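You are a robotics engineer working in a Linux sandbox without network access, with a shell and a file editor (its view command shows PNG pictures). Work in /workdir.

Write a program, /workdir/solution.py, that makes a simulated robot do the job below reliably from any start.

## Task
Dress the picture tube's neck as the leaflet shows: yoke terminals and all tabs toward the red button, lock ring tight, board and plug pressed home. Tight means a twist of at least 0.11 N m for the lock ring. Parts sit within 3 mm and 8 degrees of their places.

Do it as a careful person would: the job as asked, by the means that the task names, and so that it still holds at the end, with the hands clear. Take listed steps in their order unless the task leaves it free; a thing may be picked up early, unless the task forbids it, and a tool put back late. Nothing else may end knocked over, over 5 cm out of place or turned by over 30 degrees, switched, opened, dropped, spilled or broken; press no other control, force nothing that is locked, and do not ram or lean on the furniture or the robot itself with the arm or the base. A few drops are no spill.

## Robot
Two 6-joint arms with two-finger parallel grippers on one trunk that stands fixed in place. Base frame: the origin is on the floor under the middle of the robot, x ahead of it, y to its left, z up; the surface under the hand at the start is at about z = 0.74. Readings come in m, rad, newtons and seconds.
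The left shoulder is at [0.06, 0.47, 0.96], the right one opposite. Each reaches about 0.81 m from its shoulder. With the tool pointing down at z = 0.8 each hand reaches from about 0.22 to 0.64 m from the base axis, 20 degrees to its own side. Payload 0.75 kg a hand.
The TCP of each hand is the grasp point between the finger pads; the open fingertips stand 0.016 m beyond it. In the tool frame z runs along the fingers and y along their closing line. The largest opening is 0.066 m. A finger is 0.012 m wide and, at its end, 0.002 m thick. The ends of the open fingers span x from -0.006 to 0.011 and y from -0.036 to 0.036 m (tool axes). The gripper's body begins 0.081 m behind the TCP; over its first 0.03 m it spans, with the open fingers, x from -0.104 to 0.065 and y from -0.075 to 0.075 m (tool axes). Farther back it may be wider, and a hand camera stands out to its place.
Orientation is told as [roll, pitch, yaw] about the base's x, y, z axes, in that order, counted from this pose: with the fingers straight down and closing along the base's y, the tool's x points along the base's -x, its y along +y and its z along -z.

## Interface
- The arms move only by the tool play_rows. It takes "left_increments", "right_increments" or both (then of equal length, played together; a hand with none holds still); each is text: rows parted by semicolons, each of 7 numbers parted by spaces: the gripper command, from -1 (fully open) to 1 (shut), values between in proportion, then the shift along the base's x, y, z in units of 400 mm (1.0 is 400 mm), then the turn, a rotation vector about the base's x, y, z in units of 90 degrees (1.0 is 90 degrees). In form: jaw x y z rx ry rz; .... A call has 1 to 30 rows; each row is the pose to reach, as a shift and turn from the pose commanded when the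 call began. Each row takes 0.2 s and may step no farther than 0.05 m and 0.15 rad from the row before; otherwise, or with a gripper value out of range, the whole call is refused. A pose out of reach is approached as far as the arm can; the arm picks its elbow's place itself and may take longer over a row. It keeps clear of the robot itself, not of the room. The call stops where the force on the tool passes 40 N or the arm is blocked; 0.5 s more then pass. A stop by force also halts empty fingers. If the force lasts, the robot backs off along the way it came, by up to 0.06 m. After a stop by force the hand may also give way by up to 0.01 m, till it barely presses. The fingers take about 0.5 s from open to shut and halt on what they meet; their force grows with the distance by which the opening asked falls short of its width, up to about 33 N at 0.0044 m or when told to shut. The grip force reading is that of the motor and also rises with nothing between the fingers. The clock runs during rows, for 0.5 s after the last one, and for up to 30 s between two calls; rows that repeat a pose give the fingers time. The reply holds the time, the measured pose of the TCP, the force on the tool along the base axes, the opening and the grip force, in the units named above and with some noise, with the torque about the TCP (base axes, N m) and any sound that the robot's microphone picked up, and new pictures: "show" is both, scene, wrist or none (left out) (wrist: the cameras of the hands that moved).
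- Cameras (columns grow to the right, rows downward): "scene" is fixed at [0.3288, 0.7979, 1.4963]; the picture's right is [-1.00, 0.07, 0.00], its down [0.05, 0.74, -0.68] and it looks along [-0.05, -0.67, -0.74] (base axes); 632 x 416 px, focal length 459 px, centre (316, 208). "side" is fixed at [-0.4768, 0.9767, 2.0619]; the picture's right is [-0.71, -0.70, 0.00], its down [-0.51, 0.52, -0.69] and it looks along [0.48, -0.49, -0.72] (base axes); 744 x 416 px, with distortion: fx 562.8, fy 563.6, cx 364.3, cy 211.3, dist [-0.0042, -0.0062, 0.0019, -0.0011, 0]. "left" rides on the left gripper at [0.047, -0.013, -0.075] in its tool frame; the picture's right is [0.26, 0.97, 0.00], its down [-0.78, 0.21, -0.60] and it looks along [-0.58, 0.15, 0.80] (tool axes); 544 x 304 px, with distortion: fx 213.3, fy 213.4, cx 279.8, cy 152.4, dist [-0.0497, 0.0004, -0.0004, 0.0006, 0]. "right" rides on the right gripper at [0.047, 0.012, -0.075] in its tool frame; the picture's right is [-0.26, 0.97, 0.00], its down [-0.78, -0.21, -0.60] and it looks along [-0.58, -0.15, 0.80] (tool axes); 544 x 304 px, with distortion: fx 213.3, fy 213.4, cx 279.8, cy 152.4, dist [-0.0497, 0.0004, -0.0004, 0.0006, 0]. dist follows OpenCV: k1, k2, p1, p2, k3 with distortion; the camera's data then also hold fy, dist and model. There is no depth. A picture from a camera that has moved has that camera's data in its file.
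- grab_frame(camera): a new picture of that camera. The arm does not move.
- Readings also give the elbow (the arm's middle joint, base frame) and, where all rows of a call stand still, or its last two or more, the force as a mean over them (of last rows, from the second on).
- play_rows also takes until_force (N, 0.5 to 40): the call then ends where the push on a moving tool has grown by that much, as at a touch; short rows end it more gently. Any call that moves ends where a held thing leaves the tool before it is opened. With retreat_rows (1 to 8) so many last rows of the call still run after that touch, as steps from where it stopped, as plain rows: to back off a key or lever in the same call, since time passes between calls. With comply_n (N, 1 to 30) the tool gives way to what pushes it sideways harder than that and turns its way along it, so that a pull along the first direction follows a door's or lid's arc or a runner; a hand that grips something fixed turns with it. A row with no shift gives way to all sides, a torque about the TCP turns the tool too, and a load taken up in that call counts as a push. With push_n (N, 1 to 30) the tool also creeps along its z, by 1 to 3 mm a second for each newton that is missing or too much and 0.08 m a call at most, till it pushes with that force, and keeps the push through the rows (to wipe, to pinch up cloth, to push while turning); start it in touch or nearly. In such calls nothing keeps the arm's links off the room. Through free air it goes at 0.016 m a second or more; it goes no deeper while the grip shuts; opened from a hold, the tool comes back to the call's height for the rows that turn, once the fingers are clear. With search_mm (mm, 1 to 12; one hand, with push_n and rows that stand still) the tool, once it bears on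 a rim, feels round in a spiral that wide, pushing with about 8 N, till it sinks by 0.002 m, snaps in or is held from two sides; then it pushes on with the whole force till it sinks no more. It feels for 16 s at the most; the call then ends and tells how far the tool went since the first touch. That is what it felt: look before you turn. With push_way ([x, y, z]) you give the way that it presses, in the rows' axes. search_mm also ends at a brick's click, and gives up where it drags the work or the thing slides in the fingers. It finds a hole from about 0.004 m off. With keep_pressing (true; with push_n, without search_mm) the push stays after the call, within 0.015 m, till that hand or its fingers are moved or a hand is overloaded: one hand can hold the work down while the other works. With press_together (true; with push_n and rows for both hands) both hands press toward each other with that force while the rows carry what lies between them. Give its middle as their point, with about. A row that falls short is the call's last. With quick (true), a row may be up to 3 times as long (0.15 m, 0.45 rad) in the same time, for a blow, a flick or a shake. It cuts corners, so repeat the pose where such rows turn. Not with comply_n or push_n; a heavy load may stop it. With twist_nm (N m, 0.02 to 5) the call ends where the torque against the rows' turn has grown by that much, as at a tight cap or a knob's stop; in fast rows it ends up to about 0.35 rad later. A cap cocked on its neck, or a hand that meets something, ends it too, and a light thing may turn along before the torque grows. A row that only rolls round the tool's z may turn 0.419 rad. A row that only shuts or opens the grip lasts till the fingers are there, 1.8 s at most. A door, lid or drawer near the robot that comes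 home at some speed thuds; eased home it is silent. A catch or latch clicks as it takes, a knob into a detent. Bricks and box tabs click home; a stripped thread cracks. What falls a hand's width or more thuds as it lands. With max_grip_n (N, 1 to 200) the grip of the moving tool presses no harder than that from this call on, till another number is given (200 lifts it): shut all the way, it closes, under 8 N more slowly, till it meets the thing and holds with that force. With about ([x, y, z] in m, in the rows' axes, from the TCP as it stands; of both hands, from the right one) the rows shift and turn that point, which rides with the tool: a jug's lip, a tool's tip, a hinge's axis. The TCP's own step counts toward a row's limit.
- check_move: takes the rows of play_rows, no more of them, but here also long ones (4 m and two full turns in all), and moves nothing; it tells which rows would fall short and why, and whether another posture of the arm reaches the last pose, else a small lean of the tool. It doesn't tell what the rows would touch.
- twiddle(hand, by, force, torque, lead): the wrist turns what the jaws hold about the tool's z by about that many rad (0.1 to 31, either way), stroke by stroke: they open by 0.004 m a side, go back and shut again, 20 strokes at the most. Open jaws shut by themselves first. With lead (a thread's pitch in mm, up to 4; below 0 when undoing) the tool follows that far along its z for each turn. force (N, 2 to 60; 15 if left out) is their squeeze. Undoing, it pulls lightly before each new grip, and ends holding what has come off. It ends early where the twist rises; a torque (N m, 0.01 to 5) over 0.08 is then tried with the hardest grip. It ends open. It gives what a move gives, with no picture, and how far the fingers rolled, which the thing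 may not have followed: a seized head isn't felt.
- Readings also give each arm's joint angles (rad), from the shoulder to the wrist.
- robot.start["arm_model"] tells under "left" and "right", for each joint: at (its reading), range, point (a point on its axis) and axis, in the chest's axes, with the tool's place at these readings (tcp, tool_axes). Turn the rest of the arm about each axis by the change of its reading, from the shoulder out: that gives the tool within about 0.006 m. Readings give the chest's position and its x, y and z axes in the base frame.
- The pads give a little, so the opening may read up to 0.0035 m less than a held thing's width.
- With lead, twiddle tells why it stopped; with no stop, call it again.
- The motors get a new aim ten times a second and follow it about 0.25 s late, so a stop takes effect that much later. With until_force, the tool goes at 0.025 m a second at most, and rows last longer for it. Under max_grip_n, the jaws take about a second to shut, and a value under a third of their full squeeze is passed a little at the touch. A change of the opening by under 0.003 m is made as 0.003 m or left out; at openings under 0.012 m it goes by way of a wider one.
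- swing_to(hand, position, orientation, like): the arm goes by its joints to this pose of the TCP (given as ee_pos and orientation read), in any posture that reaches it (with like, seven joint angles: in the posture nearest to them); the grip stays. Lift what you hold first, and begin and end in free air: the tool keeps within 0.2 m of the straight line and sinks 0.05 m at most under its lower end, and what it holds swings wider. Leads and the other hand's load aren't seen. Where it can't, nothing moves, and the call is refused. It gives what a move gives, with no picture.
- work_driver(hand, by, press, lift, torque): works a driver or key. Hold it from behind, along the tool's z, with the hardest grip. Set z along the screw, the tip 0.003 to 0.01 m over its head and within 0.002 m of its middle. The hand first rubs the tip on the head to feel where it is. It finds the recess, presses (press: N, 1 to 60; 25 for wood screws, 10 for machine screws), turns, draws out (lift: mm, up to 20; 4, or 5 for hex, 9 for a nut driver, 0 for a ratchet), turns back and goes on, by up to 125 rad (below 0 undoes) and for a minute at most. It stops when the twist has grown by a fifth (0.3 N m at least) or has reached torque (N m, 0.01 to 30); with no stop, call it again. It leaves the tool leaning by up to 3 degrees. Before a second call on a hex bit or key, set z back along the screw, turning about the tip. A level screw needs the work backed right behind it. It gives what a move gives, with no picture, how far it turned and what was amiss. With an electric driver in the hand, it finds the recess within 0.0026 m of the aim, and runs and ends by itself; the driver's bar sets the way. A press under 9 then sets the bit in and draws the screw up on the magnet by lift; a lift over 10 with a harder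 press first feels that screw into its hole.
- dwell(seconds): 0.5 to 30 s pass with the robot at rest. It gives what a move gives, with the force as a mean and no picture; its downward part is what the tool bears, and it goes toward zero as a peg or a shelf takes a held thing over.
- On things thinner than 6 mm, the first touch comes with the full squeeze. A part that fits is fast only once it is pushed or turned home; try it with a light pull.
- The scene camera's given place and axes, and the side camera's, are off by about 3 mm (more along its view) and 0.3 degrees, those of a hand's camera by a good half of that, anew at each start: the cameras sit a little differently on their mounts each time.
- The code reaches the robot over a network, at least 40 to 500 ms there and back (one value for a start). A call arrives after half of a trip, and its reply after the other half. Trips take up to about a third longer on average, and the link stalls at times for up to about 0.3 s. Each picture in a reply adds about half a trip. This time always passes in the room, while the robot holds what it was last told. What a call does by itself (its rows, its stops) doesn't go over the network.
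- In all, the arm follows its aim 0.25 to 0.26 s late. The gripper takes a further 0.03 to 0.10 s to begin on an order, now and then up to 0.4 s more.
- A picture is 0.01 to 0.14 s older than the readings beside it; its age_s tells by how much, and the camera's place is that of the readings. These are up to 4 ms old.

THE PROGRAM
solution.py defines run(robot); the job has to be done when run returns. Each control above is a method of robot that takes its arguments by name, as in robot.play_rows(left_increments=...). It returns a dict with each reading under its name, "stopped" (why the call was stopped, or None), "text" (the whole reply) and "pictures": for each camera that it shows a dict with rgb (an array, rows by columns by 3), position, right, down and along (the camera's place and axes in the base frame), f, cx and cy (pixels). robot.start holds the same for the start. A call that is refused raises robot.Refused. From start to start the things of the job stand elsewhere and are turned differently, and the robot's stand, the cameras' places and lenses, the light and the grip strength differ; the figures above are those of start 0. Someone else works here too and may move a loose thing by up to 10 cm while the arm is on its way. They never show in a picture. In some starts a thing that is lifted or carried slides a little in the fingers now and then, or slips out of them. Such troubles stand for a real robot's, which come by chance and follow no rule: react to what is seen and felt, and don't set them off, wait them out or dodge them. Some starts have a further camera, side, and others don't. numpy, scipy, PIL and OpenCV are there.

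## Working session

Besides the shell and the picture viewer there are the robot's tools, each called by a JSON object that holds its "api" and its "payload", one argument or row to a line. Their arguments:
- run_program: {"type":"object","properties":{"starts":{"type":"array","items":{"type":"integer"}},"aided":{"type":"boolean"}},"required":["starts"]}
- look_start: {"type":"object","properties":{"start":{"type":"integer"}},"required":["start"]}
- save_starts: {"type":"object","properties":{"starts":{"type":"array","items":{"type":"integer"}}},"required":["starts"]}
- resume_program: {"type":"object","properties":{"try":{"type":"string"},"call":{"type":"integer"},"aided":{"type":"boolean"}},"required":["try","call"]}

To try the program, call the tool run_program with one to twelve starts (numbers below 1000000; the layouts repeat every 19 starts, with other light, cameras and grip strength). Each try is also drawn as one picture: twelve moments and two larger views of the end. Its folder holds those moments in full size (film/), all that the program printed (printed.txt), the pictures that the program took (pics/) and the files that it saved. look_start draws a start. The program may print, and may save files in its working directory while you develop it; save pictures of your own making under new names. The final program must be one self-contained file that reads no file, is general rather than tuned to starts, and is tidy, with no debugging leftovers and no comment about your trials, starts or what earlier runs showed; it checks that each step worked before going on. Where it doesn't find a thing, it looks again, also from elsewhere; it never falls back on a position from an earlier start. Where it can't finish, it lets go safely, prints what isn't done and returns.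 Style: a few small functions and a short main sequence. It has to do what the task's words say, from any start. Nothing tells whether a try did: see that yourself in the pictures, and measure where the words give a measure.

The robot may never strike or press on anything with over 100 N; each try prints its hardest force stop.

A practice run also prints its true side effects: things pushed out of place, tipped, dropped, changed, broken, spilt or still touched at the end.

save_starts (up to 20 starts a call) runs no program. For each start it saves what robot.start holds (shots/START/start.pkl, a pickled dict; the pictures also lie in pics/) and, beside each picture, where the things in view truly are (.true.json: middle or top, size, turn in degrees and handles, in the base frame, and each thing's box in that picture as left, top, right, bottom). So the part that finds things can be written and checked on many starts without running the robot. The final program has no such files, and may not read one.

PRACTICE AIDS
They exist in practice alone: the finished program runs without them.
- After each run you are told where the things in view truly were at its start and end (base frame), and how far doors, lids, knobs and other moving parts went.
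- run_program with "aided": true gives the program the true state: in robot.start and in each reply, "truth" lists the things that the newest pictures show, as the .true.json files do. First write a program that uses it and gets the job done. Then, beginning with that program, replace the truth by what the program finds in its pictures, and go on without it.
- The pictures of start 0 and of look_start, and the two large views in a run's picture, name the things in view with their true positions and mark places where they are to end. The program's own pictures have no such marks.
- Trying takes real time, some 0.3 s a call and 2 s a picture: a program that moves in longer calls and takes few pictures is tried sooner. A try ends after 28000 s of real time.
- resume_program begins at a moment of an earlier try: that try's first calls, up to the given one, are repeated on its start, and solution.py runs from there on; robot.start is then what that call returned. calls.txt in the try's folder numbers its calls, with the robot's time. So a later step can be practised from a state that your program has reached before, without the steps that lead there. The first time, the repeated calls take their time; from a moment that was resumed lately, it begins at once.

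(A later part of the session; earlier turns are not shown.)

```bash
cd /workdir; cat src/10_geom.py src/15_shapes.py src/20_arm.py
```

```text
import functools
import itertools
from dataclasses import dataclass, field

import cv2
import numpy as np
from scipy import ndimage
from scipy.spatial import ConvexHull
from scipy.spatial.transform import Rotation

MM = 0.001
DEG = np.pi / 180
X, Y, Z = np.eye(3)
SKEW = np.array([np.cross(np.eye(3), axis).ravel() for axis in (X, Y, Z)])
inverse = np.linalg.inv


class Trouble(Exception):
    """A step did not work out."""


# ---------------------------------------------------------------- geometry
# Poses are 4 x 4 matrices. Most helpers also take whole stacks of their arguments.

def length(vector):
    return np.sqrt(np.square(vector).sum(-1))


def unit(vector):
    return vector / (length(vector)[..., None] + 1e-12)


def wrap(angle, period=2 * np.pi):
    return (angle + period / 2) % period - period / 2


def ramp(value, zero, one):
    return np.clip((value - zero) / (one - zero), 0, 1)


def rot(vector):
    """Rotation matrix of a rotation vector."""
    vector = np.asarray(vector, float)
    angle = length(vector)[..., None, None] + 1e-12
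    skew = (vector @ SKEW).reshape(*vector.shape, 3) / angle
    return np.eye(3) + np.sin(angle) * skew + (1 - np.cos(angle)) * skew @ skew


def turn(axis, angle):
    return rot(np.multiply.outer(angle, axis))


def frame(origin=(0, 0, 0), axes=np.eye(3)):
    pose = np.zeros(np.broadcast_shapes(np.shape(origin)[:-1], np.shape(axes)[:-2]) + (4, 4))
    pose[..., :3, :3], pose[..., :3, 3], pose[..., 3, 3] = axes, origin, 1
    return pose


def spot(pose):
    return pose[..., :3, 3]


def upright(origin, yaw=0.0):
    return frame(origin, turn(Z, yaw))


def apply(pose, points):
    return points @ np.swapaxes(pose[..., :3, :3], -1, -2) + spot(pose)[..., None, :]


def shifted(pose, shift):
    return frame(spot(pose) + shift, pose[..., :3, :3])


def nudge(change):
    """The pose given by six numbers: a shift and a rotation vector."""
    return frame(change[..., :3], rot(change[..., 3:6]))


def offset(a, b):
    """The six numbers that lead from pose a to pose b, in a's axes."""
    step = inverse(a) @ b
    turned = Rotation.from_matrix(step[..., :3, :3].reshape(-1, 3, 3)).as_rotvec()
    return np.concatenate([spot(step), turned.reshape(spot(step).shape)], -1)


def gap(a, b):
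    """Distance and angle between two poses."""
    step = offset(a, b)
    return length(step[..., :3]), length(step[..., 3:])


def heading(pose):
    return np.arctan2(pose[..., 1, 0], pose[..., 0, 0])


def angle_between(a, b):
    return np.arccos(np.clip((a * b).sum(-1), -1, 1))


def slant(pose):
    """Angle between a pose's z axis and the vertical."""
    return angle_between(pose[..., :3, 2], Z)


def hand_axes(yaw, lean=0.0):
    """Tool axes with the fingers down, then leant so that they point along the yaw."""
    return turn(Z, yaw) @ turn(Y, np.pi - lean)


def linearise(function, count):
    """Value and derivatives at zero of a function of count numbers."""
    values = function(np.eye(count + 1, count, -1) * 1e-5)
    return values[0], np.moveaxis(values[1:] - values[0], 0, -1) / 1e-5


# ---------------------------------------------------------------- shapes (sizes in millimetres)

class Pipe:
    """An upright cylinder, hollow if it has a bore. Edges are measured only where their rounding is given."""

    def __init__(self, colour, radius, bore, heights, rounding=None):
        self.colour, self.rounding = colour, rounding
        self.radius, self.bore = radius * MM, bore * MM
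        self.low, self.high = np.array(heights) * MM
        self.points = np.concatenate([self.circle(self.radius, z, 6 * MM)
                                      for z in np.linspace(self.low, self.high, 2 + int((self.high - self.low) / 0.015))])

    @staticmethod
    def circle(radius, z, spacing):
        angles = np.linspace(0, 2 * np.pi, int(2 * np.pi * radius / spacing) + 4, endpoint=False)
        return np.column_stack([radius * np.cos(angles), radius * np.sin(angles), np.full(len(angles), z)])

    @staticmethod
    def within(radius, origin, rays):
        a, b = np.square(rays[:, :2]).sum(1) + 1e-12, rays[:, :2] @ origin[:2]
        square = b * b - a * (origin[:2] @ origin[:2] - radius ** 2)
        root = np.where(square > 0, np.sqrt(abs(square)), -np.inf)
        return (-b - root) / a, (-b + root) / a

    def hit(self, origin, rays):
        """How far along each ray the solid begins."""
        ends = np.array([[self.low - origin[2]], [self.high - origin[2]]]) / (rays[:, 2] + 1e-12)
        enter, leave = self.within(self.radius, origin, rays)
        near, far = np.maximum(ends.min(0), enter), np.minimum(ends.max(0), leave)
        if self.bore:
            enter, leave = self.within(self.bore, origin, rays)
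            near = np.where((enter < near) & (near < leave), leave, near)
        return np.where((0 < near) & (near < far), near, np.inf)

    def distance(self, points):
        r = length(points[:, :2])
        across = np.maximum(r - self.radius, self.bore - r if self.bore else -1)
        along = np.maximum(self.low - points[:, 2], points[:, 2] - self.high)
        return np.where((across > 0) & (along > 0), np.hypot(across, along), np.maximum(across, along))

    def edges(self, eye, spacing):
        """Points on the rims and on the outline as seen from eye, each with the edge's direction."""
        for radius, z in itertools.product({self.radius, self.bore} - {0}, (self.low, self.high)):
            points = self.circle(radius, z, spacing)
            yield points, unit(np.cross(Z, points))
        if length(eye[:2]) > self.radius:
            heights = np.arange(self.low + spacing, self.high - spacing, spacing)
            for side in (-1, 1):
                angle = np.arctan2(eye[1], eye[0]) + side * np.arccos(self.radius / length(eye[:2]))
                yield turn(Z, angle)[:, 0] * self.radius + np.outer(heights, Z), np.tile(Z, (len(heights), 1))


class Block:
    """A box, or a tapered one if its far end has other sides."""

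    def __init__(self, colour, xs, ys, heights, rounding=None, far=None, spacing=12):
        self.colour, self.rounding = colour, rounding
        self.low, self.high = np.array(sorted(heights)) * MM
        ends = zip(((xs, ys), far or (xs, ys)), heights)
        self.corners = np.array([[[(x, y, z) for y in end[1]] for x in end[0]] for end, z in ends]) * MM
        self.planes = np.unique(ConvexHull(self.corners.reshape(-1, 3)).equations.round(9), axis=0)
        points = self.corners
        for axis in range(3):
            count = min(2 + int(length(np.diff(self.corners, axis=axis)).max() / MM / spacing), 12)
            points = np.linspace(points.take(0, axis), points.take(1, axis), count, axis=axis)
        points = points.reshape(-1, 3)
        self.points = points[self.distance(points) > -0.1 * MM]

    def hit(self, origin, rays):
        """How far along each ray the solid begins."""
        rate = self.planes[:, :3] @ rays.T + 1e-12
        crossing = -(self.planes @ np.append(origin, 1))[:, None] / rate
        near, far = np.where(rate < 0, crossing, 0).max(0), np.where(rate > 0, crossing, np.inf).min(0)
        return np.where((0 < near) & (near < far), near, np.inf)

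    def distance(self, points):
        return (self.planes[:, :3] @ points.T + self.planes[:, 3:]).max(0)

    def edges(self, eye, spacing):
        """Points on the edges, each with the edge's direction."""
        for axis in range(3):
            for a, b in zip(*(self.corners.take(end, axis).reshape(4, 3) for end in (0, 1))):
                points = np.linspace(a, b, 2 + int(length(b - a) / spacing))[1:-1]
                yield points, np.tile(unit(b - a), (len(points), 1))


class Shape:
    """Solids that belong together. The origin is under the middle; tabs and terminals point along x."""

    def __init__(self, *solids, period=2 * np.pi, level=None):
        self.solids, self.period = solids, period
        self.points = np.concatenate([solid.points for solid in solids])
        self.height = self.points[:, 2].max()
        self.level = self.height if level is None else level * MM
        self.size = length(self.points).max()
        self.radius = length(self.points[:, :2]).max()
        self.colours = sorted({solid.colour for solid in solids} - {"any"})

    def distance(self, pose, points):
        local = apply(inverse(pose), points)
        return np.min([solid.distance(local) for solid in self.solids], axis=0)


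def cast(rays, placed):
    """Depth and colour of what rays from the origin meet first among (shape, pose) pairs."""
    depth, colour = np.full(len(rays), np.inf), np.full(len(rays), "any", "U8")
    for shape, pose in placed:
        origin, local = spot(inverse(pose)), rays @ pose[:3, :3]
        for solid in shape.solids:
            hit = solid.hit(origin, local)
            nearer = hit < depth
            depth[nearer], colour[nearer] = hit[nearer], solid.colour
    return depth, colour


def plus_minus(*halves):
    return [(-half, half) for half in halves]


def magnet(colour):
    return Shape(Pipe(colour, 23, 15.3, (0, 4), 1.6), Block(colour, (21, 33), (-5, 5), (0.5, 3.1), 1.2))


@functools.cache
def finger_pair(opening, margin):
    inner = opening / 2 - margin
    return Shape(*(Block("any", (-2 - margin, 8 + margin), (side * inner, side * (inner + 2 + 2 * margin)),
                         (16 + margin, -56), far=((-33 - margin, 34 + margin), (side * (inner + 5), side * (inner + 29))),
                         spacing=7) for side in (-1, 1)))


def fingers(opening, margin=0):
    """The fingers in the tool frame."""
    return finger_pair(round(opening / MM), margin)


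ROUND = 0.0
SHAPES = {
    "cushion": Shape(Pipe("black", 28, 19.3, (0, 6), 3), period=ROUND),
    "yoke": Shape(Pipe("cream", 15.1, 0, (38, 86.2), 4), Pipe("cream", 23, 0, (33.7, 38), 1),
                  Block("cream", (22.5, 33), (-10.7, 10.7), (11.3, 29.8), 0.5),
                  Pipe("copper", 27.5, 0, (0, 9)), Pipe("copper", 24.5, 0, (9, 21)), Pipe("any", 21.5, 0, (21, 34)),
                  level=45),
    "red ring": magnet("red"), "blue ring": magnet("blue"), "yellow ring": magnet("yellow"),
    "spacer": Shape(Pipe("grey", 21.2, 15.5, (0, 3), 1.4), period=ROUND),
    "lock ring": Shape(Pipe("white", 21, 15.2, (10.5, 12), 1.4), Pipe("any", 21, 15.2, (0, 10.5)), period=ROUND),
    "board": Shape(Block("green", *plus_minus(23, 23), (13, 14.8), 0.5),
                   Block("dark", *plus_minus(6, 10), (14.8, 24.7), 1.5),
                   Block("any", *plus_minus(8, 10), (0, 13)), period=np.pi, level=15),
    "plug": Shape(Block("orange", *plus_minus(6, 10), (0, 16), 1.2),
                  *(Block("brass", (-1.2, 1.2), (y - 1.2, y + 1.2), (-7.5, 0), 1.2) for y in (-5, 5)),
                  period=np.pi, level=8),
    "holder": Shape(Block("wood", *plus_minus(11, 15), (0, 10), 1), period=np.pi),
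    "tube": Shape(Block("wood", *plus_minus(76, 92), (2, 8), 4), Block("felt", *plus_minus(71, 87), (0, 9)),
                  Block("slate", *plus_minus(52, 68), (8, 28), far=plus_minus(65, 82)),
                  Block("slate", *plus_minus(65, 82), (28, 68), far=plus_minus(28, 28)),
                  Block("red", (40, 53), (-7, 7), (50, 59)),
                  Pipe("glass", 30, 0, (68.5, 69.7), 0), Pipe("glass", 15, 0, (69.7, 80)),
                  Pipe("glass", 11.5, 0, (69.7, 174), 5), Block("dark", *plus_minus(4.9, 7.1), (174, 185), 2), level=10),
}
SOLDER_PADS = np.array([(x, y, 14.8) for x, y in
                        ((-18, 14.5), (20, 8), (-13, 9.5), (-17, -8.5), (-14.5, 17.5), (21, -10.5))]) * MM
REST = Shape(Block("any", *plus_minus(29, 6.5), (-8, 0)))
PLATFORM = Shape(Block("any", (-300, 195), (-800, 800), (700, 835), spacing=999))
LEAFLET = Shape(Block("any", (128, 335), (-215, 215), (0, 270), far=((320, 335), (-215, 215)), spacing=999))
JOB_BOARD = Shape(Block("any", (-200, 330), (-360, 360), (-20, 0), spacing=999))
HAND = Shape(Block("any", (-26, 26), (-79, 79), (-96, -74)), Block("any", (37, 58), (-22, 22), (-88, -66)),
             Block("any", (-42, 24), (-36, 36), (-135, -82)), Block("any", (-116, -42), (-36, 36), (-138, -94)),
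             Pipe("any", 44, 0, (-230, -135)))

# ---------------------------------------------------------------- the arms

JOINTS = [0, 1, 3, 4, 5, 6]
OPEN = 0.066
FINGERTIP = np.array([3, 0, 16]) * MM
# Spread of the reading errors: joint zeros, sag of three joints, base shift, camera mount.
ERROR_SPREAD = np.array([12, 15, 15, 40, 50, 40, 8, 6, 3, 12, 12, 12, 1.5, 1.5, 1.5, 3, 3, 3]) * MM
# Torque (N m) on each joint from the upper arm, the forearm and the hand when they stick out level.
GRAVITY = np.array([[0, 6.9, 0, 0, 0, 0], [0, 4.1, 4.1, 0, 0, 0], [0, 0.8, 0.8, 0, 0.8, 0]])
COMPLIANCE = 0.0027  # rad for each N m
FRICTION = np.array([4, 2, 2, 2.3, 2.5, 6.5]) * MM
NEGLIGIBLE = np.array([0.8, 0.8, 1, 1.5, 1.5, 4]) * MM


def camera_pose(picture):
    axes = np.column_stack([picture["right"], picture["down"], picture["along"]])
    return frame(picture["position"], Rotation.from_matrix(axes).as_matrix())


class Kinematics:
    """Where one arm is at given joint readings, allowing for the errors of those readings."""

    def __init__(self, start, name):
        model = start["arm_model"][name]
        points = np.array(model["point"])[JOINTS]
        upper = points[2] - points[1]
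        self.name, self.side = name, np.sign(model["axis"][0][2])
        self.shoulder = points[1] + start["chest position"]
        self.upper, self.fore, self.hand = length(np.array([upper, points[4] - points[2], model["tcp"] - points[4]]))
        self.crank = np.arctan2(upper @ turn(Z, self.side * model["at"][0])[:, 0], upper[2]) - model["at"][1]
        self.limits = np.array(model["range"])[JOINTS].T
        self.errors = np.zeros(len(ERROR_SPREAD))
        tool = self.forward(np.array(start[name + "_joint angles"])[JOINTS])
        self.mount = inverse(tool) @ camera_pose(start["pictures"][name])

    def links(self, q):
        """Elbow, wrist and tool axes at joint angles q."""
        q = np.moveaxis(q, -1, 0)
        swivel = turn(Z, self.side * q[0])
        elbow = self.shoulder + self.upper * (swivel @ turn(Y, q[1] + self.crank))[..., 2]
        forearm = swivel @ turn(Y, q[1] + q[2])
        axes = forearm @ turn(Z, self.side * q[3]) @ turn(Y, q[4]) @ turn(Z, self.side * q[5])
        return elbow, elbow + self.fore * forearm[..., 2], axes

    def forward(self, q):
        _, wrist, axes = self.links(q)
        return frame(wrist + self.hand * axes[..., 2], axes)

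    def backward(self, pose, roll):
        """Joint angles for a tool pose, with the elbow up and the forearm's roll nearest to the given one."""
        w = np.moveaxis(spot(pose) - self.hand * pose[..., :3, 2] - self.shoulder, -1, 0)
        cosine = (np.square(w).sum(0) - self.upper ** 2 - self.fore ** 2) / (2 * self.upper * self.fore)
        bend, bearing = np.arccos(np.clip(cosine, -1, 1)), np.arctan2(w[1], w[0])
        rise = np.arctan2(np.hypot(w[0], w[1]), w[2]) - np.arctan2(self.fore * np.sin(bend), self.upper + self.fore * cosine)
        m = turn(Y, -rise - bend) @ turn(Z, -bearing) @ pose[..., :3, :3]
        flip = np.where(np.cos(self.side * np.arctan2(m[..., 1, 2], m[..., 0, 2]) - roll) < 0, -1, 1)
        return np.stack([self.side * bearing, rise - self.crank, bend + self.crank,
                         self.side * np.arctan2(flip * m[..., 1, 2], flip * m[..., 0, 2]),
                         flip * np.arccos(np.clip(m[..., 2, 2], -1, 1)),
                         self.side * np.arctan2(flip * m[..., 2, 1], -flip * m[..., 2, 0])], -1)

    def levers(self, q):
        """How far the upper arm, the forearm and the hand stick out, as shares of their lengths."""
        return np.sin(q @ np.array([[0, 0, 0], [1, 1, 1], [0, 1, 1], [0, 0, 0], [0, 0, 1], [0, 0, 0]]) + self.crank * X)

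    def offsets(self, q, errors):
        return errors[..., :6] + (errors[..., 6:9] * self.levers(q)) @ np.eye(6)[[1, 2, 4]]

    def tool_at(self, q, errors=None):
        """Where the tool truly is when the joints read q."""
        errors = self.errors if errors is None else errors
        return shifted(self.forward(q + self.offsets(q, errors)), errors[..., 9:12])

    def camera_at(self, q, errors=None):
        errors = self.errors if errors is None else errors
        return self.tool_at(q, errors) @ self.mount @ nudge(errors[..., 12:])

    def joints_for(self, pose, roll=0.0):
        """The readings at which the tool is truly at the pose."""
        q = self.backward(shifted(pose, -self.errors[9:12]), roll)
        return q - self.offsets(q - self.errors[:6], self.errors)

    def room(self, q):
        """How far (rad) joint angles are from their limits and from a stretched elbow."""
        limits = np.minimum(q - self.limits[0], self.limits[1] - q).min(-1)
        return np.minimum(limits, (q[..., 2] - self.crank - 0.16) / 2)


class Arm(Kinematics):
    """One arm in motion. It aims past its goal by the sag and the friction of its joints, and learns both."""

    def __init__(self, robot, name):
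        super().__init__(robot.start, name)
        self.robot, self.jaw, self.sounds = robot, -1.0, ""
        self.read(robot.start)
        self.aim, self.looks, self.tints = self.q, [], []
        self.lag, self.friction = np.zeros(6), FRICTION.copy()
        self.held, self.grip = None, None

    @property
    def pose(self):
        return self.tool_at(self.q)

    @property
    def eye(self):
        """The camera's pose in the tool frame."""
        return self.mount @ nudge(self.errors[12:])

    def read(self, reply):
        self.reply = reply
        self.q = np.array(reply[self.name + "_joint angles"])[JOINTS]
        self.width = reply[self.name + "_gripper_width"]
        self.sounds += reply.get("heard") or ""
        return not reply["stopped"]

    def aims(self, q, way):
        """What to command so that joints which move this way (1, -1, or 0 at rest) come to q."""
        load = self.levers(q) @ GRAVITY
        return q + self.lag - COMPLIANCE * load + way * (self.friction + COMPLIANCE / 2 * abs(load))

    def pressing(self, q, newtons):
        """What to command so that the fingers, pointing straight down at q, press on what is under them."""
        levers = length((spot(self.forward(q)) - [self.shoulder, self.links(q)[0]])[:, :2]) @ np.eye(6)[1:3]
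        return self.aims(q, np.sign(levers)) + COMPLIANCE * newtons * levers

    def play(self, aims, **options):
        start, poses = self.forward(self.aim), self.forward(np.array(aims))
        turns = Rotation.from_matrix(poses[:, :3, :3] @ start[:3, :3].T).as_rotvec()
        rows = np.column_stack([np.full(len(poses), self.jaw), (spot(poses) - spot(start)) / 0.4, turns / (np.pi / 2)])
        text = ";".join(" ".join(f"{value:.6f}" for value in row) for row in rows)
        try:
            done = self.read(self.robot.play_rows(**{self.name + "_increments": text}, **options))
        except self.robot.Refused as refusal:
            raise Trouble(f"a move of the {self.name} arm was refused: {refusal}") from None
        self.aim = aims[-1] if done else self.q
        return done

    def swing(self, q):
        """Go by the joints, through free air. Rows can do that too, but not by way of a straight wrist."""
        aim = self.aims(q, np.sign(q - self.q) * (abs(q - self.q) > 0.02))
        pose = self.forward(aim)
        angles = Rotation.from_matrix(pose[:3, :3] @ hand_axes(0).T).as_euler("xyz")
        try:
            reply = self.robot.swing_to(hand=self.name, position=spot(pose).tolist(), orientation=angles.tolist(),
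                                        like=np.insert(aim, 2, 0).tolist())
        except self.robot.Refused:
            if min(self.q[4] * np.sign(q[4]), abs(q[4])) < 0.2:
                raise Trouble(f"the {self.name} arm cannot swing on from here") from None
            path = np.linspace(self.q, q, 3 + int(abs(q - self.q).sum() / 0.07))[1:]
            return all(self.follow(part) for part in np.array_split(path, 1 + len(path) // 26))
        self.aim = aim
        return self.read(reply)

    def near(self, goal):
        """The joint readings for a pose close by."""
        return self.q + wrap(self.joints_for(goal, self.q[3]) - self.q)

    def line(self, goal, step):
        """Joint readings along the straight way to a pose."""
        change = offset(self.pose, goal)
        count = min(int(max(length(change[:3]) / step, length(change[3:]) / 0.05)) + 1, 26)
        path = self.joints_for(self.pose @ nudge(np.linspace(change / count, change, count)), self.q[3])
        path += np.round((self.q - path[0]) / (2 * np.pi)) * 2 * np.pi
        if self.room(path).min() < -0.04 or abs(np.diff(path, axis=0, prepend=[self.q])).max() > 0.5:
            raise Trouble(f"the {self.name} arm cannot go straight on from here")
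        return path

    def go(self, goal, step=10 * MM, **options):
        """Go straight to a pose."""
        return self.follow(self.line(goal, step), **options)

    def follow(self, path, free=True, **options):
        """Go by way of these joint readings. In free air the joints are then eased, so that they do not creep on."""
        last, way, aims = self.q, np.zeros(6), []
        for q in path:
            moved = abs(q - last) > NEGLIGIBLE
            way, last = np.where(moved, np.sign(q - last), way), np.where(moved, q, last)
            aims.append(self.aims(last, way))
        if not self.play(aims + aims[-1:] * 2 + [self.aims(last, 0)] * free, **options):
            return False
        if free:
            short = np.clip(last - self.q, -12 * MM, 12 * MM) * abs(way)
            self.lag += 0.5 * short
            self.friction = np.clip(self.friction + 0.15 * short * way, FRICTION - 2 * MM, FRICTION + 5 * MM)
        return True

    def settle(self, goal, within=0.7 * MM):
        """Go to a pose and correct till the readings agree with it."""
        for attempt in range(8):
            distance, angle = gap(self.pose, goal)
            if max(distance, angle * 0.06) < within * (1 + attempt / 8):
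                return
            if not self.go(goal):
                raise Trouble(f"the {self.name} arm was stopped: {self.reply['stopped']}")
        if gap(self.pose, goal)[0] > within + 3 * MM:
            raise Trouble(f"the {self.name} arm does not get to its place")

    def wiggle(self, goal, calls=2, radius=1.5 * MM):
        """Creep straight to a pose while the wrist goes round in small circles, so that a tight fit finds its way in."""
        for path in np.split(np.linspace(self.q, self.near(goal), 24 * calls), calls):
            phase = np.arange(24) * np.pi / 3
            size = radius / self.hand * np.minimum(np.minimum(np.arange(1, 25), np.arange(23, -1, -1)) / 2, 1)
            path[:, 3] += size * np.sin(phase) / np.sin(path[:, 4])
            path[:, 4] += size * np.cos(phase)
            self.follow(path)

    def rolled(self, angle, step):
        """Joint readings on the way to this angle of the last joint."""
        return np.linspace(self.q, np.append(self.q[:5], angle), 2 + int(abs(angle - self.q[5]) / step))[1:]

    def open_to(self, opening, newtons=200):
        self.jaw = float(np.clip(1 - 2 * opening / OPEN, -1, 1))
        self.play([self.aim] * 3, max_grip_n=newtons)

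    def refine(self, given):
        """Sharpen the joint readings with a camera pose, which is free of their steps but has a bias of its own."""
        def tools(bias):
            true = frame(spot(cameras) + bias[:, None, :3], rot(bias[:, None, 3:6]) @ cameras[:, :3, :3])
            return true @ inverse(self.mount @ nudge(bias[:, None, 6:]))

        self.looks.append((self.forward(self.q), given))
        read, cameras = np.array(self.looks).swapaxes(0, 1)
        errors, slopes = linearise(lambda bias: offset(read, tools(bias)) * [5, 5, 5, 1, 1, 1], 12)
        bias = -np.linalg.lstsq(np.vstack([slopes.reshape(-1, 12), 0.7 * np.eye(6, 12)]),
                                np.append(errors, np.zeros(6)), rcond=None)[0]
        self.q = self.q + wrap(self.backward(tools(bias[None])[0, -1], self.q[3]) - self.q)
        self.mount = self.mount @ nudge(bias[6:])

    def look(self):
        """A new picture from the hand's camera, with the fingers marked as hiding what is behind them."""
        picture = self.robot.grab_frame(camera=self.name)["pictures"][self.name]
        self.refine(camera_pose(picture))
        view = View(picture, self)
        view.hide(fingers(self.width, 2), inverse(self.eye))
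        return view
```

```bash
cd /workdir; cat src/30_vision.py src/40_map.py
```

```text
# ---------------------------------------------------------------- seeing

# Colours are told by the logarithms of red / green, of green / blue and of the brightness.
# Hues: angle, its spread, least strength. Greys: least and most brightness, least red / green, most strength.
HUES = {"red": (8, 20, 0.6), "orange": (54, 14, 0.8), "yellow": (84, 13, 0.8), "green": (135, 25, 0.5),
        "blue": (-132, 25, 0.42), "wood": (66, 20, 0.4), "brass": (70, 20, 0.33), "copper": (38, 20, 0.3),
        "felt": (115, 30, 0.25)}
GREYS = {"black": (0, 4.25, -0.1, 0.15), "dark": (0, 4.0, -1, 0.3), "slate": (3.4, 4.45, -0.09, 0.15),
         "grey": (3.9, 5.15, -0.09, 0.15), "glass": (4.35, 6, -0.13, 0.17), "cream": (4.4, 6, -0.07, 0.26),
         "white": (4.4, 6, -0.1, 0.2)}
MAT_COLOUR = np.array([96, 102, 98])
EDGE_NOISE = 0.6


def tones(rgb):
    red, green, blue = np.moveaxis(np.log(rgb + 6), -1, 0)
    return red - green - 0.12, green - blue - 0.12, (red + green + blue) / 3


def likeness(rgb, colour):
    """How well colours match a named one, from 0 to 1."""
    a, b, light = tones(rgb)
    if colour in HUES:
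        hue, spread, least = HUES[colour]
        off = abs(wrap(np.arctan2(b, a) - hue * DEG)) / DEG
        return ramp(off, spread * 1.4, spread * 0.7) * ramp(np.hypot(a, b), least * 0.75, least * 1.15)
    if colour in GREYS:
        low, high, warm, most = GREYS[colour]
        bright = ramp(light, 4.3, 5.25) if colour == "white" else ramp(np.minimum(light - low, high - light), -0.15, 0.15)
        return bright * ramp(a, warm - 0.035, warm + 0.035) * ramp(np.hypot(a, b), most + 0.05, most - 0.05)
    return 0 * light


def balanced(rgb, samples):
    """A picture scaled so that the job board has its usual colour. samples: the board's pixels in this camera so far."""
    pixels = rgb[::9, ::9].reshape(-1, 3)
    a, b, light = tones(pixels)
    samples.append(pixels[(abs(a + 0.21) < 0.11) & (abs(b + 0.11) < 0.12) & (abs(light - 4.65) < 0.45)])
    pixels = np.concatenate(samples[:12])
    return rgb * (MAT_COLOUR / np.median(pixels, 0)).astype(np.float32) if len(pixels) > 50 else rgb


class View:
    """A picture with its lens. Points and poses given to it are in the camera's frame."""

    def __init__(self, picture, arm=None):
        self.arm, self.q = arm, arm and arm.q
        self.pose = arm.camera_at(self.q) if arm else camera_pose(picture)
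        self.focal = np.array([picture["f"], picture.get("fy", picture["f"])])
        self.centre = np.array([picture["cx"], picture["cy"]])
        self.lens = picture.get("dist", np.zeros(5))
        rgb = balanced(cv2.GaussianBlur(picture["rgb"].astype(np.float32), (0, 0), 0.7), arm.tints if arm else [])
        self.image = np.dstack([rgb, np.ones(rgb.shape[:2], np.float32)])

    def hide(self, shape, pose):
        """Mark the part of the picture that a shape covers as unseen."""
        rows, columns = self.image.shape[:2]
        flat = (np.stack(np.meshgrid(np.arange(1, columns, 3), np.arange(1, rows, 3)), -1) - self.centre) / self.focal
        straight = flat
        for _ in range(3):
            straight = flat / (1 + self.lens[0] * np.square(straight).sum(-1, keepdims=True))
        rays = np.dstack([straight, np.ones(flat.shape[:2])])
        free = np.isinf(cast(rays.reshape(-1, 3), [(shape, pose)])[0]).reshape(flat.shape[:2])
        self.image[..., 3] *= cv2.resize(free.astype(np.float32), (columns, rows))

    def project(self, points):
        flat = points[..., :2] / np.maximum(points[..., 2:], MM)
        k1, k2, p1, p2, k3 = self.lens
        r = np.minimum(np.square(flat).sum(-1, keepdims=True), 4)
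        scale = 1 + r * (k1 + r * (k2 + r * k3)) + 2 * (flat @ [p2, p1])[..., None]
        return (flat * scale + r * [p2, p1]) * self.focal + self.centre

    def sample(self, pixels):
        """Colours at a grid of pixels, and whether they are seen."""
        values = cv2.remap(self.image, np.clip(pixels, -9, 9999).astype(np.float32), None, cv2.INTER_LINEAR)
        return values[..., :3], values[..., 3] > 0.9


def match(view, shape, guesses, plane, reach):
    """Slide each guess over a plane, up to reach either way: its best score by colours, and its pose there."""
    points = apply(guesses[::3], shape.points).reshape(-1, 3)
    shadow = points * (spot(plane) @ plane[:3, 2] / (points @ plane[:3, 2]))[:, None]
    half = min(abs(apply(inverse(plane), shadow)).max(), 1.6 * shape.size) + 6 * MM
    cells = 18 if reach > half / 2 else 30
    step, rim, side = half / cells, int(reach / half * cells) + 1, 2 * cells + 1
    ticks = np.arange(-cells - rim, cells + rim + 1) * step
    grid = np.stack(np.meshgrid(ticks, ticks, indexing="ij"), -1) @ plane[:3, :2].T + spot(plane)
    rgb, seen = view.sample(view.project(grid))
    likes = {colour: likeness(rgb, colour) * seen for colour in shape.colours}
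    if max(like.sum() for like in likes.values()) < 0.03 * side ** 2:
        return np.zeros(len(guesses)), guesses
    rays = grid[rim:-rim, rim:-rim].reshape(-1, 3)
    colours = np.array([cast(rays, [(shape, guess)])[1] for guess in guesses]).reshape(-1, side, side)
    scores, weights = 0.0, 1e-6
    for colour, like in likes.items():
        inside = colours == colour
        around = ndimage.maximum_filter(inside, (1, *[1 + 2 * (cells // 9)] * 2)) & ~inside
        within, beside = np.split(mean_under(like, seen, np.concatenate([inside, around])), 2, axis=1)
        weight = np.sqrt(inside.sum((1, 2)))
        scores, weights = scores + weight * (within - beside), weights + weight.mean()
    places = np.column_stack(np.divmod(scores.argmax(0), 2 * rim + 1))
    return scores.max(0) / weights, shifted(guesses, (places - rim) * step @ plane[:3, :2].T)


def mean_under(values, seen, masks):
    """Mean of the seen values under each mask, for every place of the mask."""
    masks = masks.astype(np.float32)
    total, count = (np.array([cv2.matchTemplate(image.astype(np.float32), mask, cv2.TM_CCORR).ravel() for mask in masks]).T
                    for image in (values, seen))
    return total / np.maximum(count, 0.7 * masks.sum((1, 2)) + 1e-6)


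def expected_edges(view, shape, pose, others):
    """Points of a shape where the colour should change. With each: whether it is on a lower rim, whether on a
    round solid, its pixel, the edge's normal there, and the colours before and after."""
    eye = spot(inverse(pose))
    rows = []
    for solid in (solid for solid in shape.solids if solid.rounding is not None):
        for points, along in solid.edges(eye, max(2.5 * length(eye - shape.level * Z) / view.focal[0], MM)):
            across = unit(np.cross(points - eye, along))
            square = np.where(along[:, 2] > 0.5, abs(across).sum(1) if isinstance(solid, Block) else 1,
                              abs(across[:, 2]) + length(across[:, :2]))
            rows.append(np.column_stack([points, along, across, solid.rounding * MM * (square - 1),
                                         points[:, 2] < solid.low + 1e-6, np.full(len(points), isinstance(solid, Pipe))]))
    points, along, across, cut, lower, circular = np.hsplit(np.concatenate(rows), [3, 6, 9, 10, 11])
    reach = length(points - eye)
    (deep_a, a), (deep_b, b) = (cast(apply(pose, points + sign * across * reach[:, None] / view.focal[0]),
                                     [(shape, pose), *others]) for sign in (-0.4, 0.4))
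    points = points + across * cut * np.clip(30 * (np.minimum(deep_a, 2) - np.minimum(deep_b, 2)), -1, 1)[:, None]
    pixels, ahead, aside = (view.project(apply(pose, points + 0.1 * MM * way)) for way in (0, along, across))
    normals = unit(ahead - pixels)[:, ::-1] * [-1, 1]
    normals *= np.sign(((aside - pixels) * normals).sum(1))[:, None]
    keep = (a != b) & (np.maximum(deep_a, deep_b) > 1 - MM / reach)
    keep &= view.sample(pixels[:, None] + normals[:, None] * np.array([[-3], [3]]))[1].all(1)
    return [values[keep] for values in (points, lower, circular, pixels, normals, a, b)]


def find_edges(view, pixels, normals, before, after, width):
    """How far along each normal the one colour turns into the other, and whether it does."""
    ticks = np.arange(-width - 3, width + 3.1, 0.5)
    rgb, seen = view.sample(pixels[:, None] + normals[:, None] * ticks[:, None])
    profile = np.zeros(seen.shape)
    for colour in {*before, *after}:
        profile += likeness(rgb, colour) * (1.0 * (before == colour) - (after == colour))[:, None]
    total, middle = np.cumsum(profile, 1), np.arange(6, len(ticks) - 6)
    steps = (total[:, middle - 1] - total[:, middle - 6] - total[:, middle + 5] + total[:, middle]) / 5
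    contrast = length(np.log(rgb[:, middle - 3] + 6) - np.log(rgb[:, middle + 3] + 6))
    steps += 0.3 * ramp(contrast, 0.1, 0.7) - 0.15 * abs(ticks[middle]) / width
    steps *= seen[:, middle - 4] & seen[:, middle + 4]
    rough = ticks[middle[steps.argmax(1)]]
    fine = rough
    for _ in range(2):
        rgb = view.sample(pixels[:, None] + normals[:, None] * (fine[:, None] + np.arange(-2.5, 2.6, 0.5))[..., None])[0]
        change = rgb[:, :1] - rgb[:, -1:]
        share = np.clip(((rgb - rgb[:, -1:]) * change).sum(2) / (np.square(change).sum(2) + 1e-6), 0, 1)
        fine = fine - 2.5 + (share[:, 1:] + share[:, :-1]).sum(1) / 4
    return fine, (steps.max(1) > 0.35) & (abs(fine - rough) < 1.8) & (length(change[:, 0]) > 9)


@dataclass
class Sighting:
    """A pose in a camera's frame. For a nudge of it, base + slope @ nudge is the misfit to the picture."""
    arm: "Arm"
    q: np.ndarray
    pose: np.ndarray
    base: np.ndarray
    slope: np.ndarray
    count: int  # edge points that the picture bears out
    share: float  # the same as a share of those that should show

    def misfit(self, view, pose):
        """The misfit for a pose in the base frame."""
        return self.base + offset(view.pose @ self.pose, pose) @ self.slope.T


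def fit(view, shape, guess, spread, pivot, others=(), widths=(5, 3, 2)):
    """Fit a shape's edges to the picture. spread: how far off the guess may be, in the pivot's frame on the shape."""
    state, spread = np.zeros(8), np.append(spread, [0.3, 0.6])

    def placed(change):
        return guess @ pivot @ nudge(change) @ inverse(pivot)

    def misfit(poses, extras):
        """Edges look a little swollen, and dark lower rims a little high: two extra unknowns."""
        local = np.where(circular, points @ turn(Z, heading(inverse(pose) @ poses)), points)
        model = view.project(apply(poses, local + lower * MM * Z * (0.5 + extras[:, 1, None, None])))
        return ((model - pixels) * normals).sum(-1) + extras[:, :1] * outward

    for width in widths:
        pose = placed(state)
        points, lower, circular, pixels, normals, before, after = expected_edges(view, shape, pose, others)
        if len(points) < 12:
            return None
        shift, found = find_edges(view, pixels, normals, before, after, width)
        if found.sum() < 10:
            return None
        outward = (1.0 * np.isin(before, shape.colours) - np.isin(after, shape.colours))[found]
        pixels = pixels + normals * shift[:, None]
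        points, lower, circular, pixels, normals = (v[found] for v in (points, lower, circular, pixels, normals))
        for scale in (width / 2, width / 3, width / 5):
            errors, slopes = linearise(lambda step: misfit(placed(state + step), (state + step)[:, 6:]), 8)
            weights = 1 / np.hypot(1, errors / scale) / EDGE_NOISE
            state -= np.linalg.lstsq(np.vstack([slopes * weights[:, None], np.diag(1 / spread)]),
                                     np.append(errors * weights, state / spread), rcond=None)[0]
    best = placed(state)
    errors, slopes = linearise(lambda step: misfit(best @ nudge(step[:, 2:]), state[6:] + step[:, :2]), 8)
    prior = np.column_stack([np.eye(2, 8), state[6:]]) / spread[6:, None]
    root = np.linalg.qr(np.vstack([np.column_stack([slopes, errors]) * weights[:, None], prior]), "r")[2:8, 2:]
    count = (abs(errors) < 0.9).sum()
    return Sighting(view.arm, view.q, best, *blurred(root, best, points.mean(0)), count, count / len(found))


def blurred(root, pose, middle):
    """Base and slope of a fit, weakened by what the camera's pose and the shape round the middle may be off."""
    ray = middle - spot(inverse(pose))
    doubt = np.diag([(0.15 * MM + 0.001 * length(ray)) ** 2] * 3 + [(0.8 * DEG) ** 2] * 3)
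    doubt[:3, :3] += np.outer(ray, ray) * 0.008 ** 2
    slope = np.hstack([root[:, :3], root[:, 3:6] + root[:, :3] @ (middle @ SKEW).reshape(3, 3)])
    root = np.linalg.solve(np.linalg.cholesky(np.eye(6) + slope @ doubt @ slope.T), root)
    return root[:, 6], root[:, :6]


def pads_seen(view, pose):
    """How much lighter than its surroundings the board is where its solder pads would be. They tell its ends apart."""
    points = SOLDER_PADS[:, None] + 3 * MM * np.array([0 * X, X, Y, -X, -Y])
    rgb, seen = view.sample(view.project(apply(inverse(view.pose) @ pose, points)))
    return np.mean(tones(rgb)[2] @ [1, -0.25, -0.25, -0.25, -0.25] * seen.all(1))


def share_seen(view, shape, pose, others):
    """How much of a shape, posed in the base frame, is near enough, in the picture and not behind other things."""
    points = apply(inverse(view.pose) @ pose, shape.points[::1 + len(shape.points) // 60])
    if view.arm and length(points).min() > 0.38:
        return 0.0
    return np.mean(view.sample(view.project(points)[None])[1][0] & (cast(points, others)[0] > 0.97))

# ---------------------------------------------------------------- where things are

MAT = 0.748
LEVELS = MAT + np.array([0, 8, -8]) * MM  # the job board, the rests on it, the table beside it
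FLAT = np.array([60 * MM, 60 * MM, 0.2 * MM, 0.2 * DEG, 0.2 * DEG, 1.0])
LOOSE = np.array([60 * MM, 60 * MM, 8 * MM, 15 * DEG, 15 * DEG, 1.0])


def lying(name):
    """How a thing lies on a spot at the origin."""
    return frame((-8 * MM, 0, 6 * MM), turn(Y, np.pi / 2)) if name == "plug" else frame()


@functools.cache
def attitudes(name):
    """Rotations that cover all the ways in which a thing could lie. Rings look the same upside down."""
    shape, step = SHAPES[name], 22.5 * DEG
    return np.array([turn(Z, toward) @ turn(Y, tip) @ turn(Z, spin)
                     for tip in np.arange(5 if shape.height < 13 * MM else 9) * step
                     for toward in np.linspace(0, 2 * np.pi, 1 + int(15.5 * np.sin(tip) + 0.01), endpoint=False)
                     for spin in np.arange(0, max(shape.period, step) - 1e-6, step)])


@dataclass(eq=False)
class Mark:
    """A thing at rest, seen in one picture or more. spread: how far it may be from the expected pose."""
    name: str
    pose: np.ndarray
    expected: np.ndarray
    spread: np.ndarray
    sightings: list = field(default_factory=list)
    votes: np.ndarray = 0.0  # how well the pictures so far agree with each way that it might be turned
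    examined: bool = False  # whether close pictures have settled how it lies

    @property
    def shape(self):
        return SHAPES[self.name]

    @property
    def middle(self):
        return spot(self.pose @ frame(self.shape.level * Z))

    def note(self, sighting):
        """Keep a sighting in place of any from the same spot, and only so many in all."""
        kept = [s for s in self.sightings if s.arm is not sighting.arm or abs(s.q - sighting.q).max() > 0.04]
        self.sightings = kept[:8] + kept[8:][-8:] + [sighting]

    def seen_in(self, view):
        return any(sighting.q is view.q for sighting in self.sightings)

    def lay_flat(self):
        """Take the thing to lie flat from now on, if it nearly does on one of the known levels."""
        foot = self.pose @ inverse(lying(self.name))
        level = LEVELS[abs(LEVELS - foot[2, 3]).argmin()]
        if abs(level - foot[2, 3]) < 3.5 * MM and slant(foot) < 6 * DEG:
            self.expected, self.spread = upright([*foot[:2, 3], level], heading(foot)) @ lying(self.name), FLAT


def level_offset(mark, pose):
    """Like offset, but in level axes whichever way the thing lies."""
    level = frame(spot(mark.expected))
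    return offset(level, pose @ inverse(mark.expected) @ level)


def sighting_misfits(arm, pairs):
    """Misfits of (mark, sighting) pairs, and their slopes along the arm's errors and the marks' nudges."""
    marks, seen, base, slope, q = map(np.array, zip(*[(mark.pose, s.pose, s.base, s.slope, s.q) for mark, s in pairs]))

    def misfit(steps):
        cameras = arm.camera_at(q, arm.errors + steps[:, None, 6:])
        return base + (slope @ offset(cameras @ seen, marks @ nudge(steps[:, None]))[..., None])[..., 0]

    return linearise(misfit, 6 + len(arm.errors))


def adjust(arms, marks, rounds=2):
    """Find the poses of the marks and the arms' reading errors that explain all sightings best."""
    count = len(ERROR_SPREAD)
    slots = {mark: 2 * count + 6 * i + np.arange(6) for i, mark in enumerate(marks)}
    for _ in range(rounds):
        matrix, pull = np.zeros((2 * count + 6 * len(marks),) * 2), np.zeros(2 * count + 6 * len(marks))

        def add(columns, errors, slopes, weight=1.0):
            matrix[np.ix_(columns, columns)] += weight * slopes.T @ slopes
            pull[columns] += weight * slopes.T @ errors

        for mark in marks:
            add(slots[mark], *linearise(lambda step: level_offset(mark, mark.pose @ nudge(step)) / mark.spread, 6))
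        for i, arm in enumerate(arms):
            own = i * count + np.arange(count)
            add(own, arm.errors / ERROR_SPREAD, np.diag(1 / ERROR_SPREAD))
            pairs = [(mark, s) for mark in marks for s in mark.sightings if s.arm is arm]
            for (mark, _), errors, slopes in zip(pairs, *sighting_misfits(arm, pairs)) if pairs else ():
                add(np.append(slots[mark], own), errors, slopes, 1 / np.sqrt(1 + errors @ errors / 8))
        step = -np.linalg.solve(matrix, pull)
        for i, arm in enumerate(arms):
            arm.errors = arm.errors + step[i * count:(i + 1) * count]
        for mark in marks:
            mark.pose = mark.pose @ nudge(step[slots[mark]] * [1, 1, 1, 1, 1, mark.shape.period != ROUND])
```

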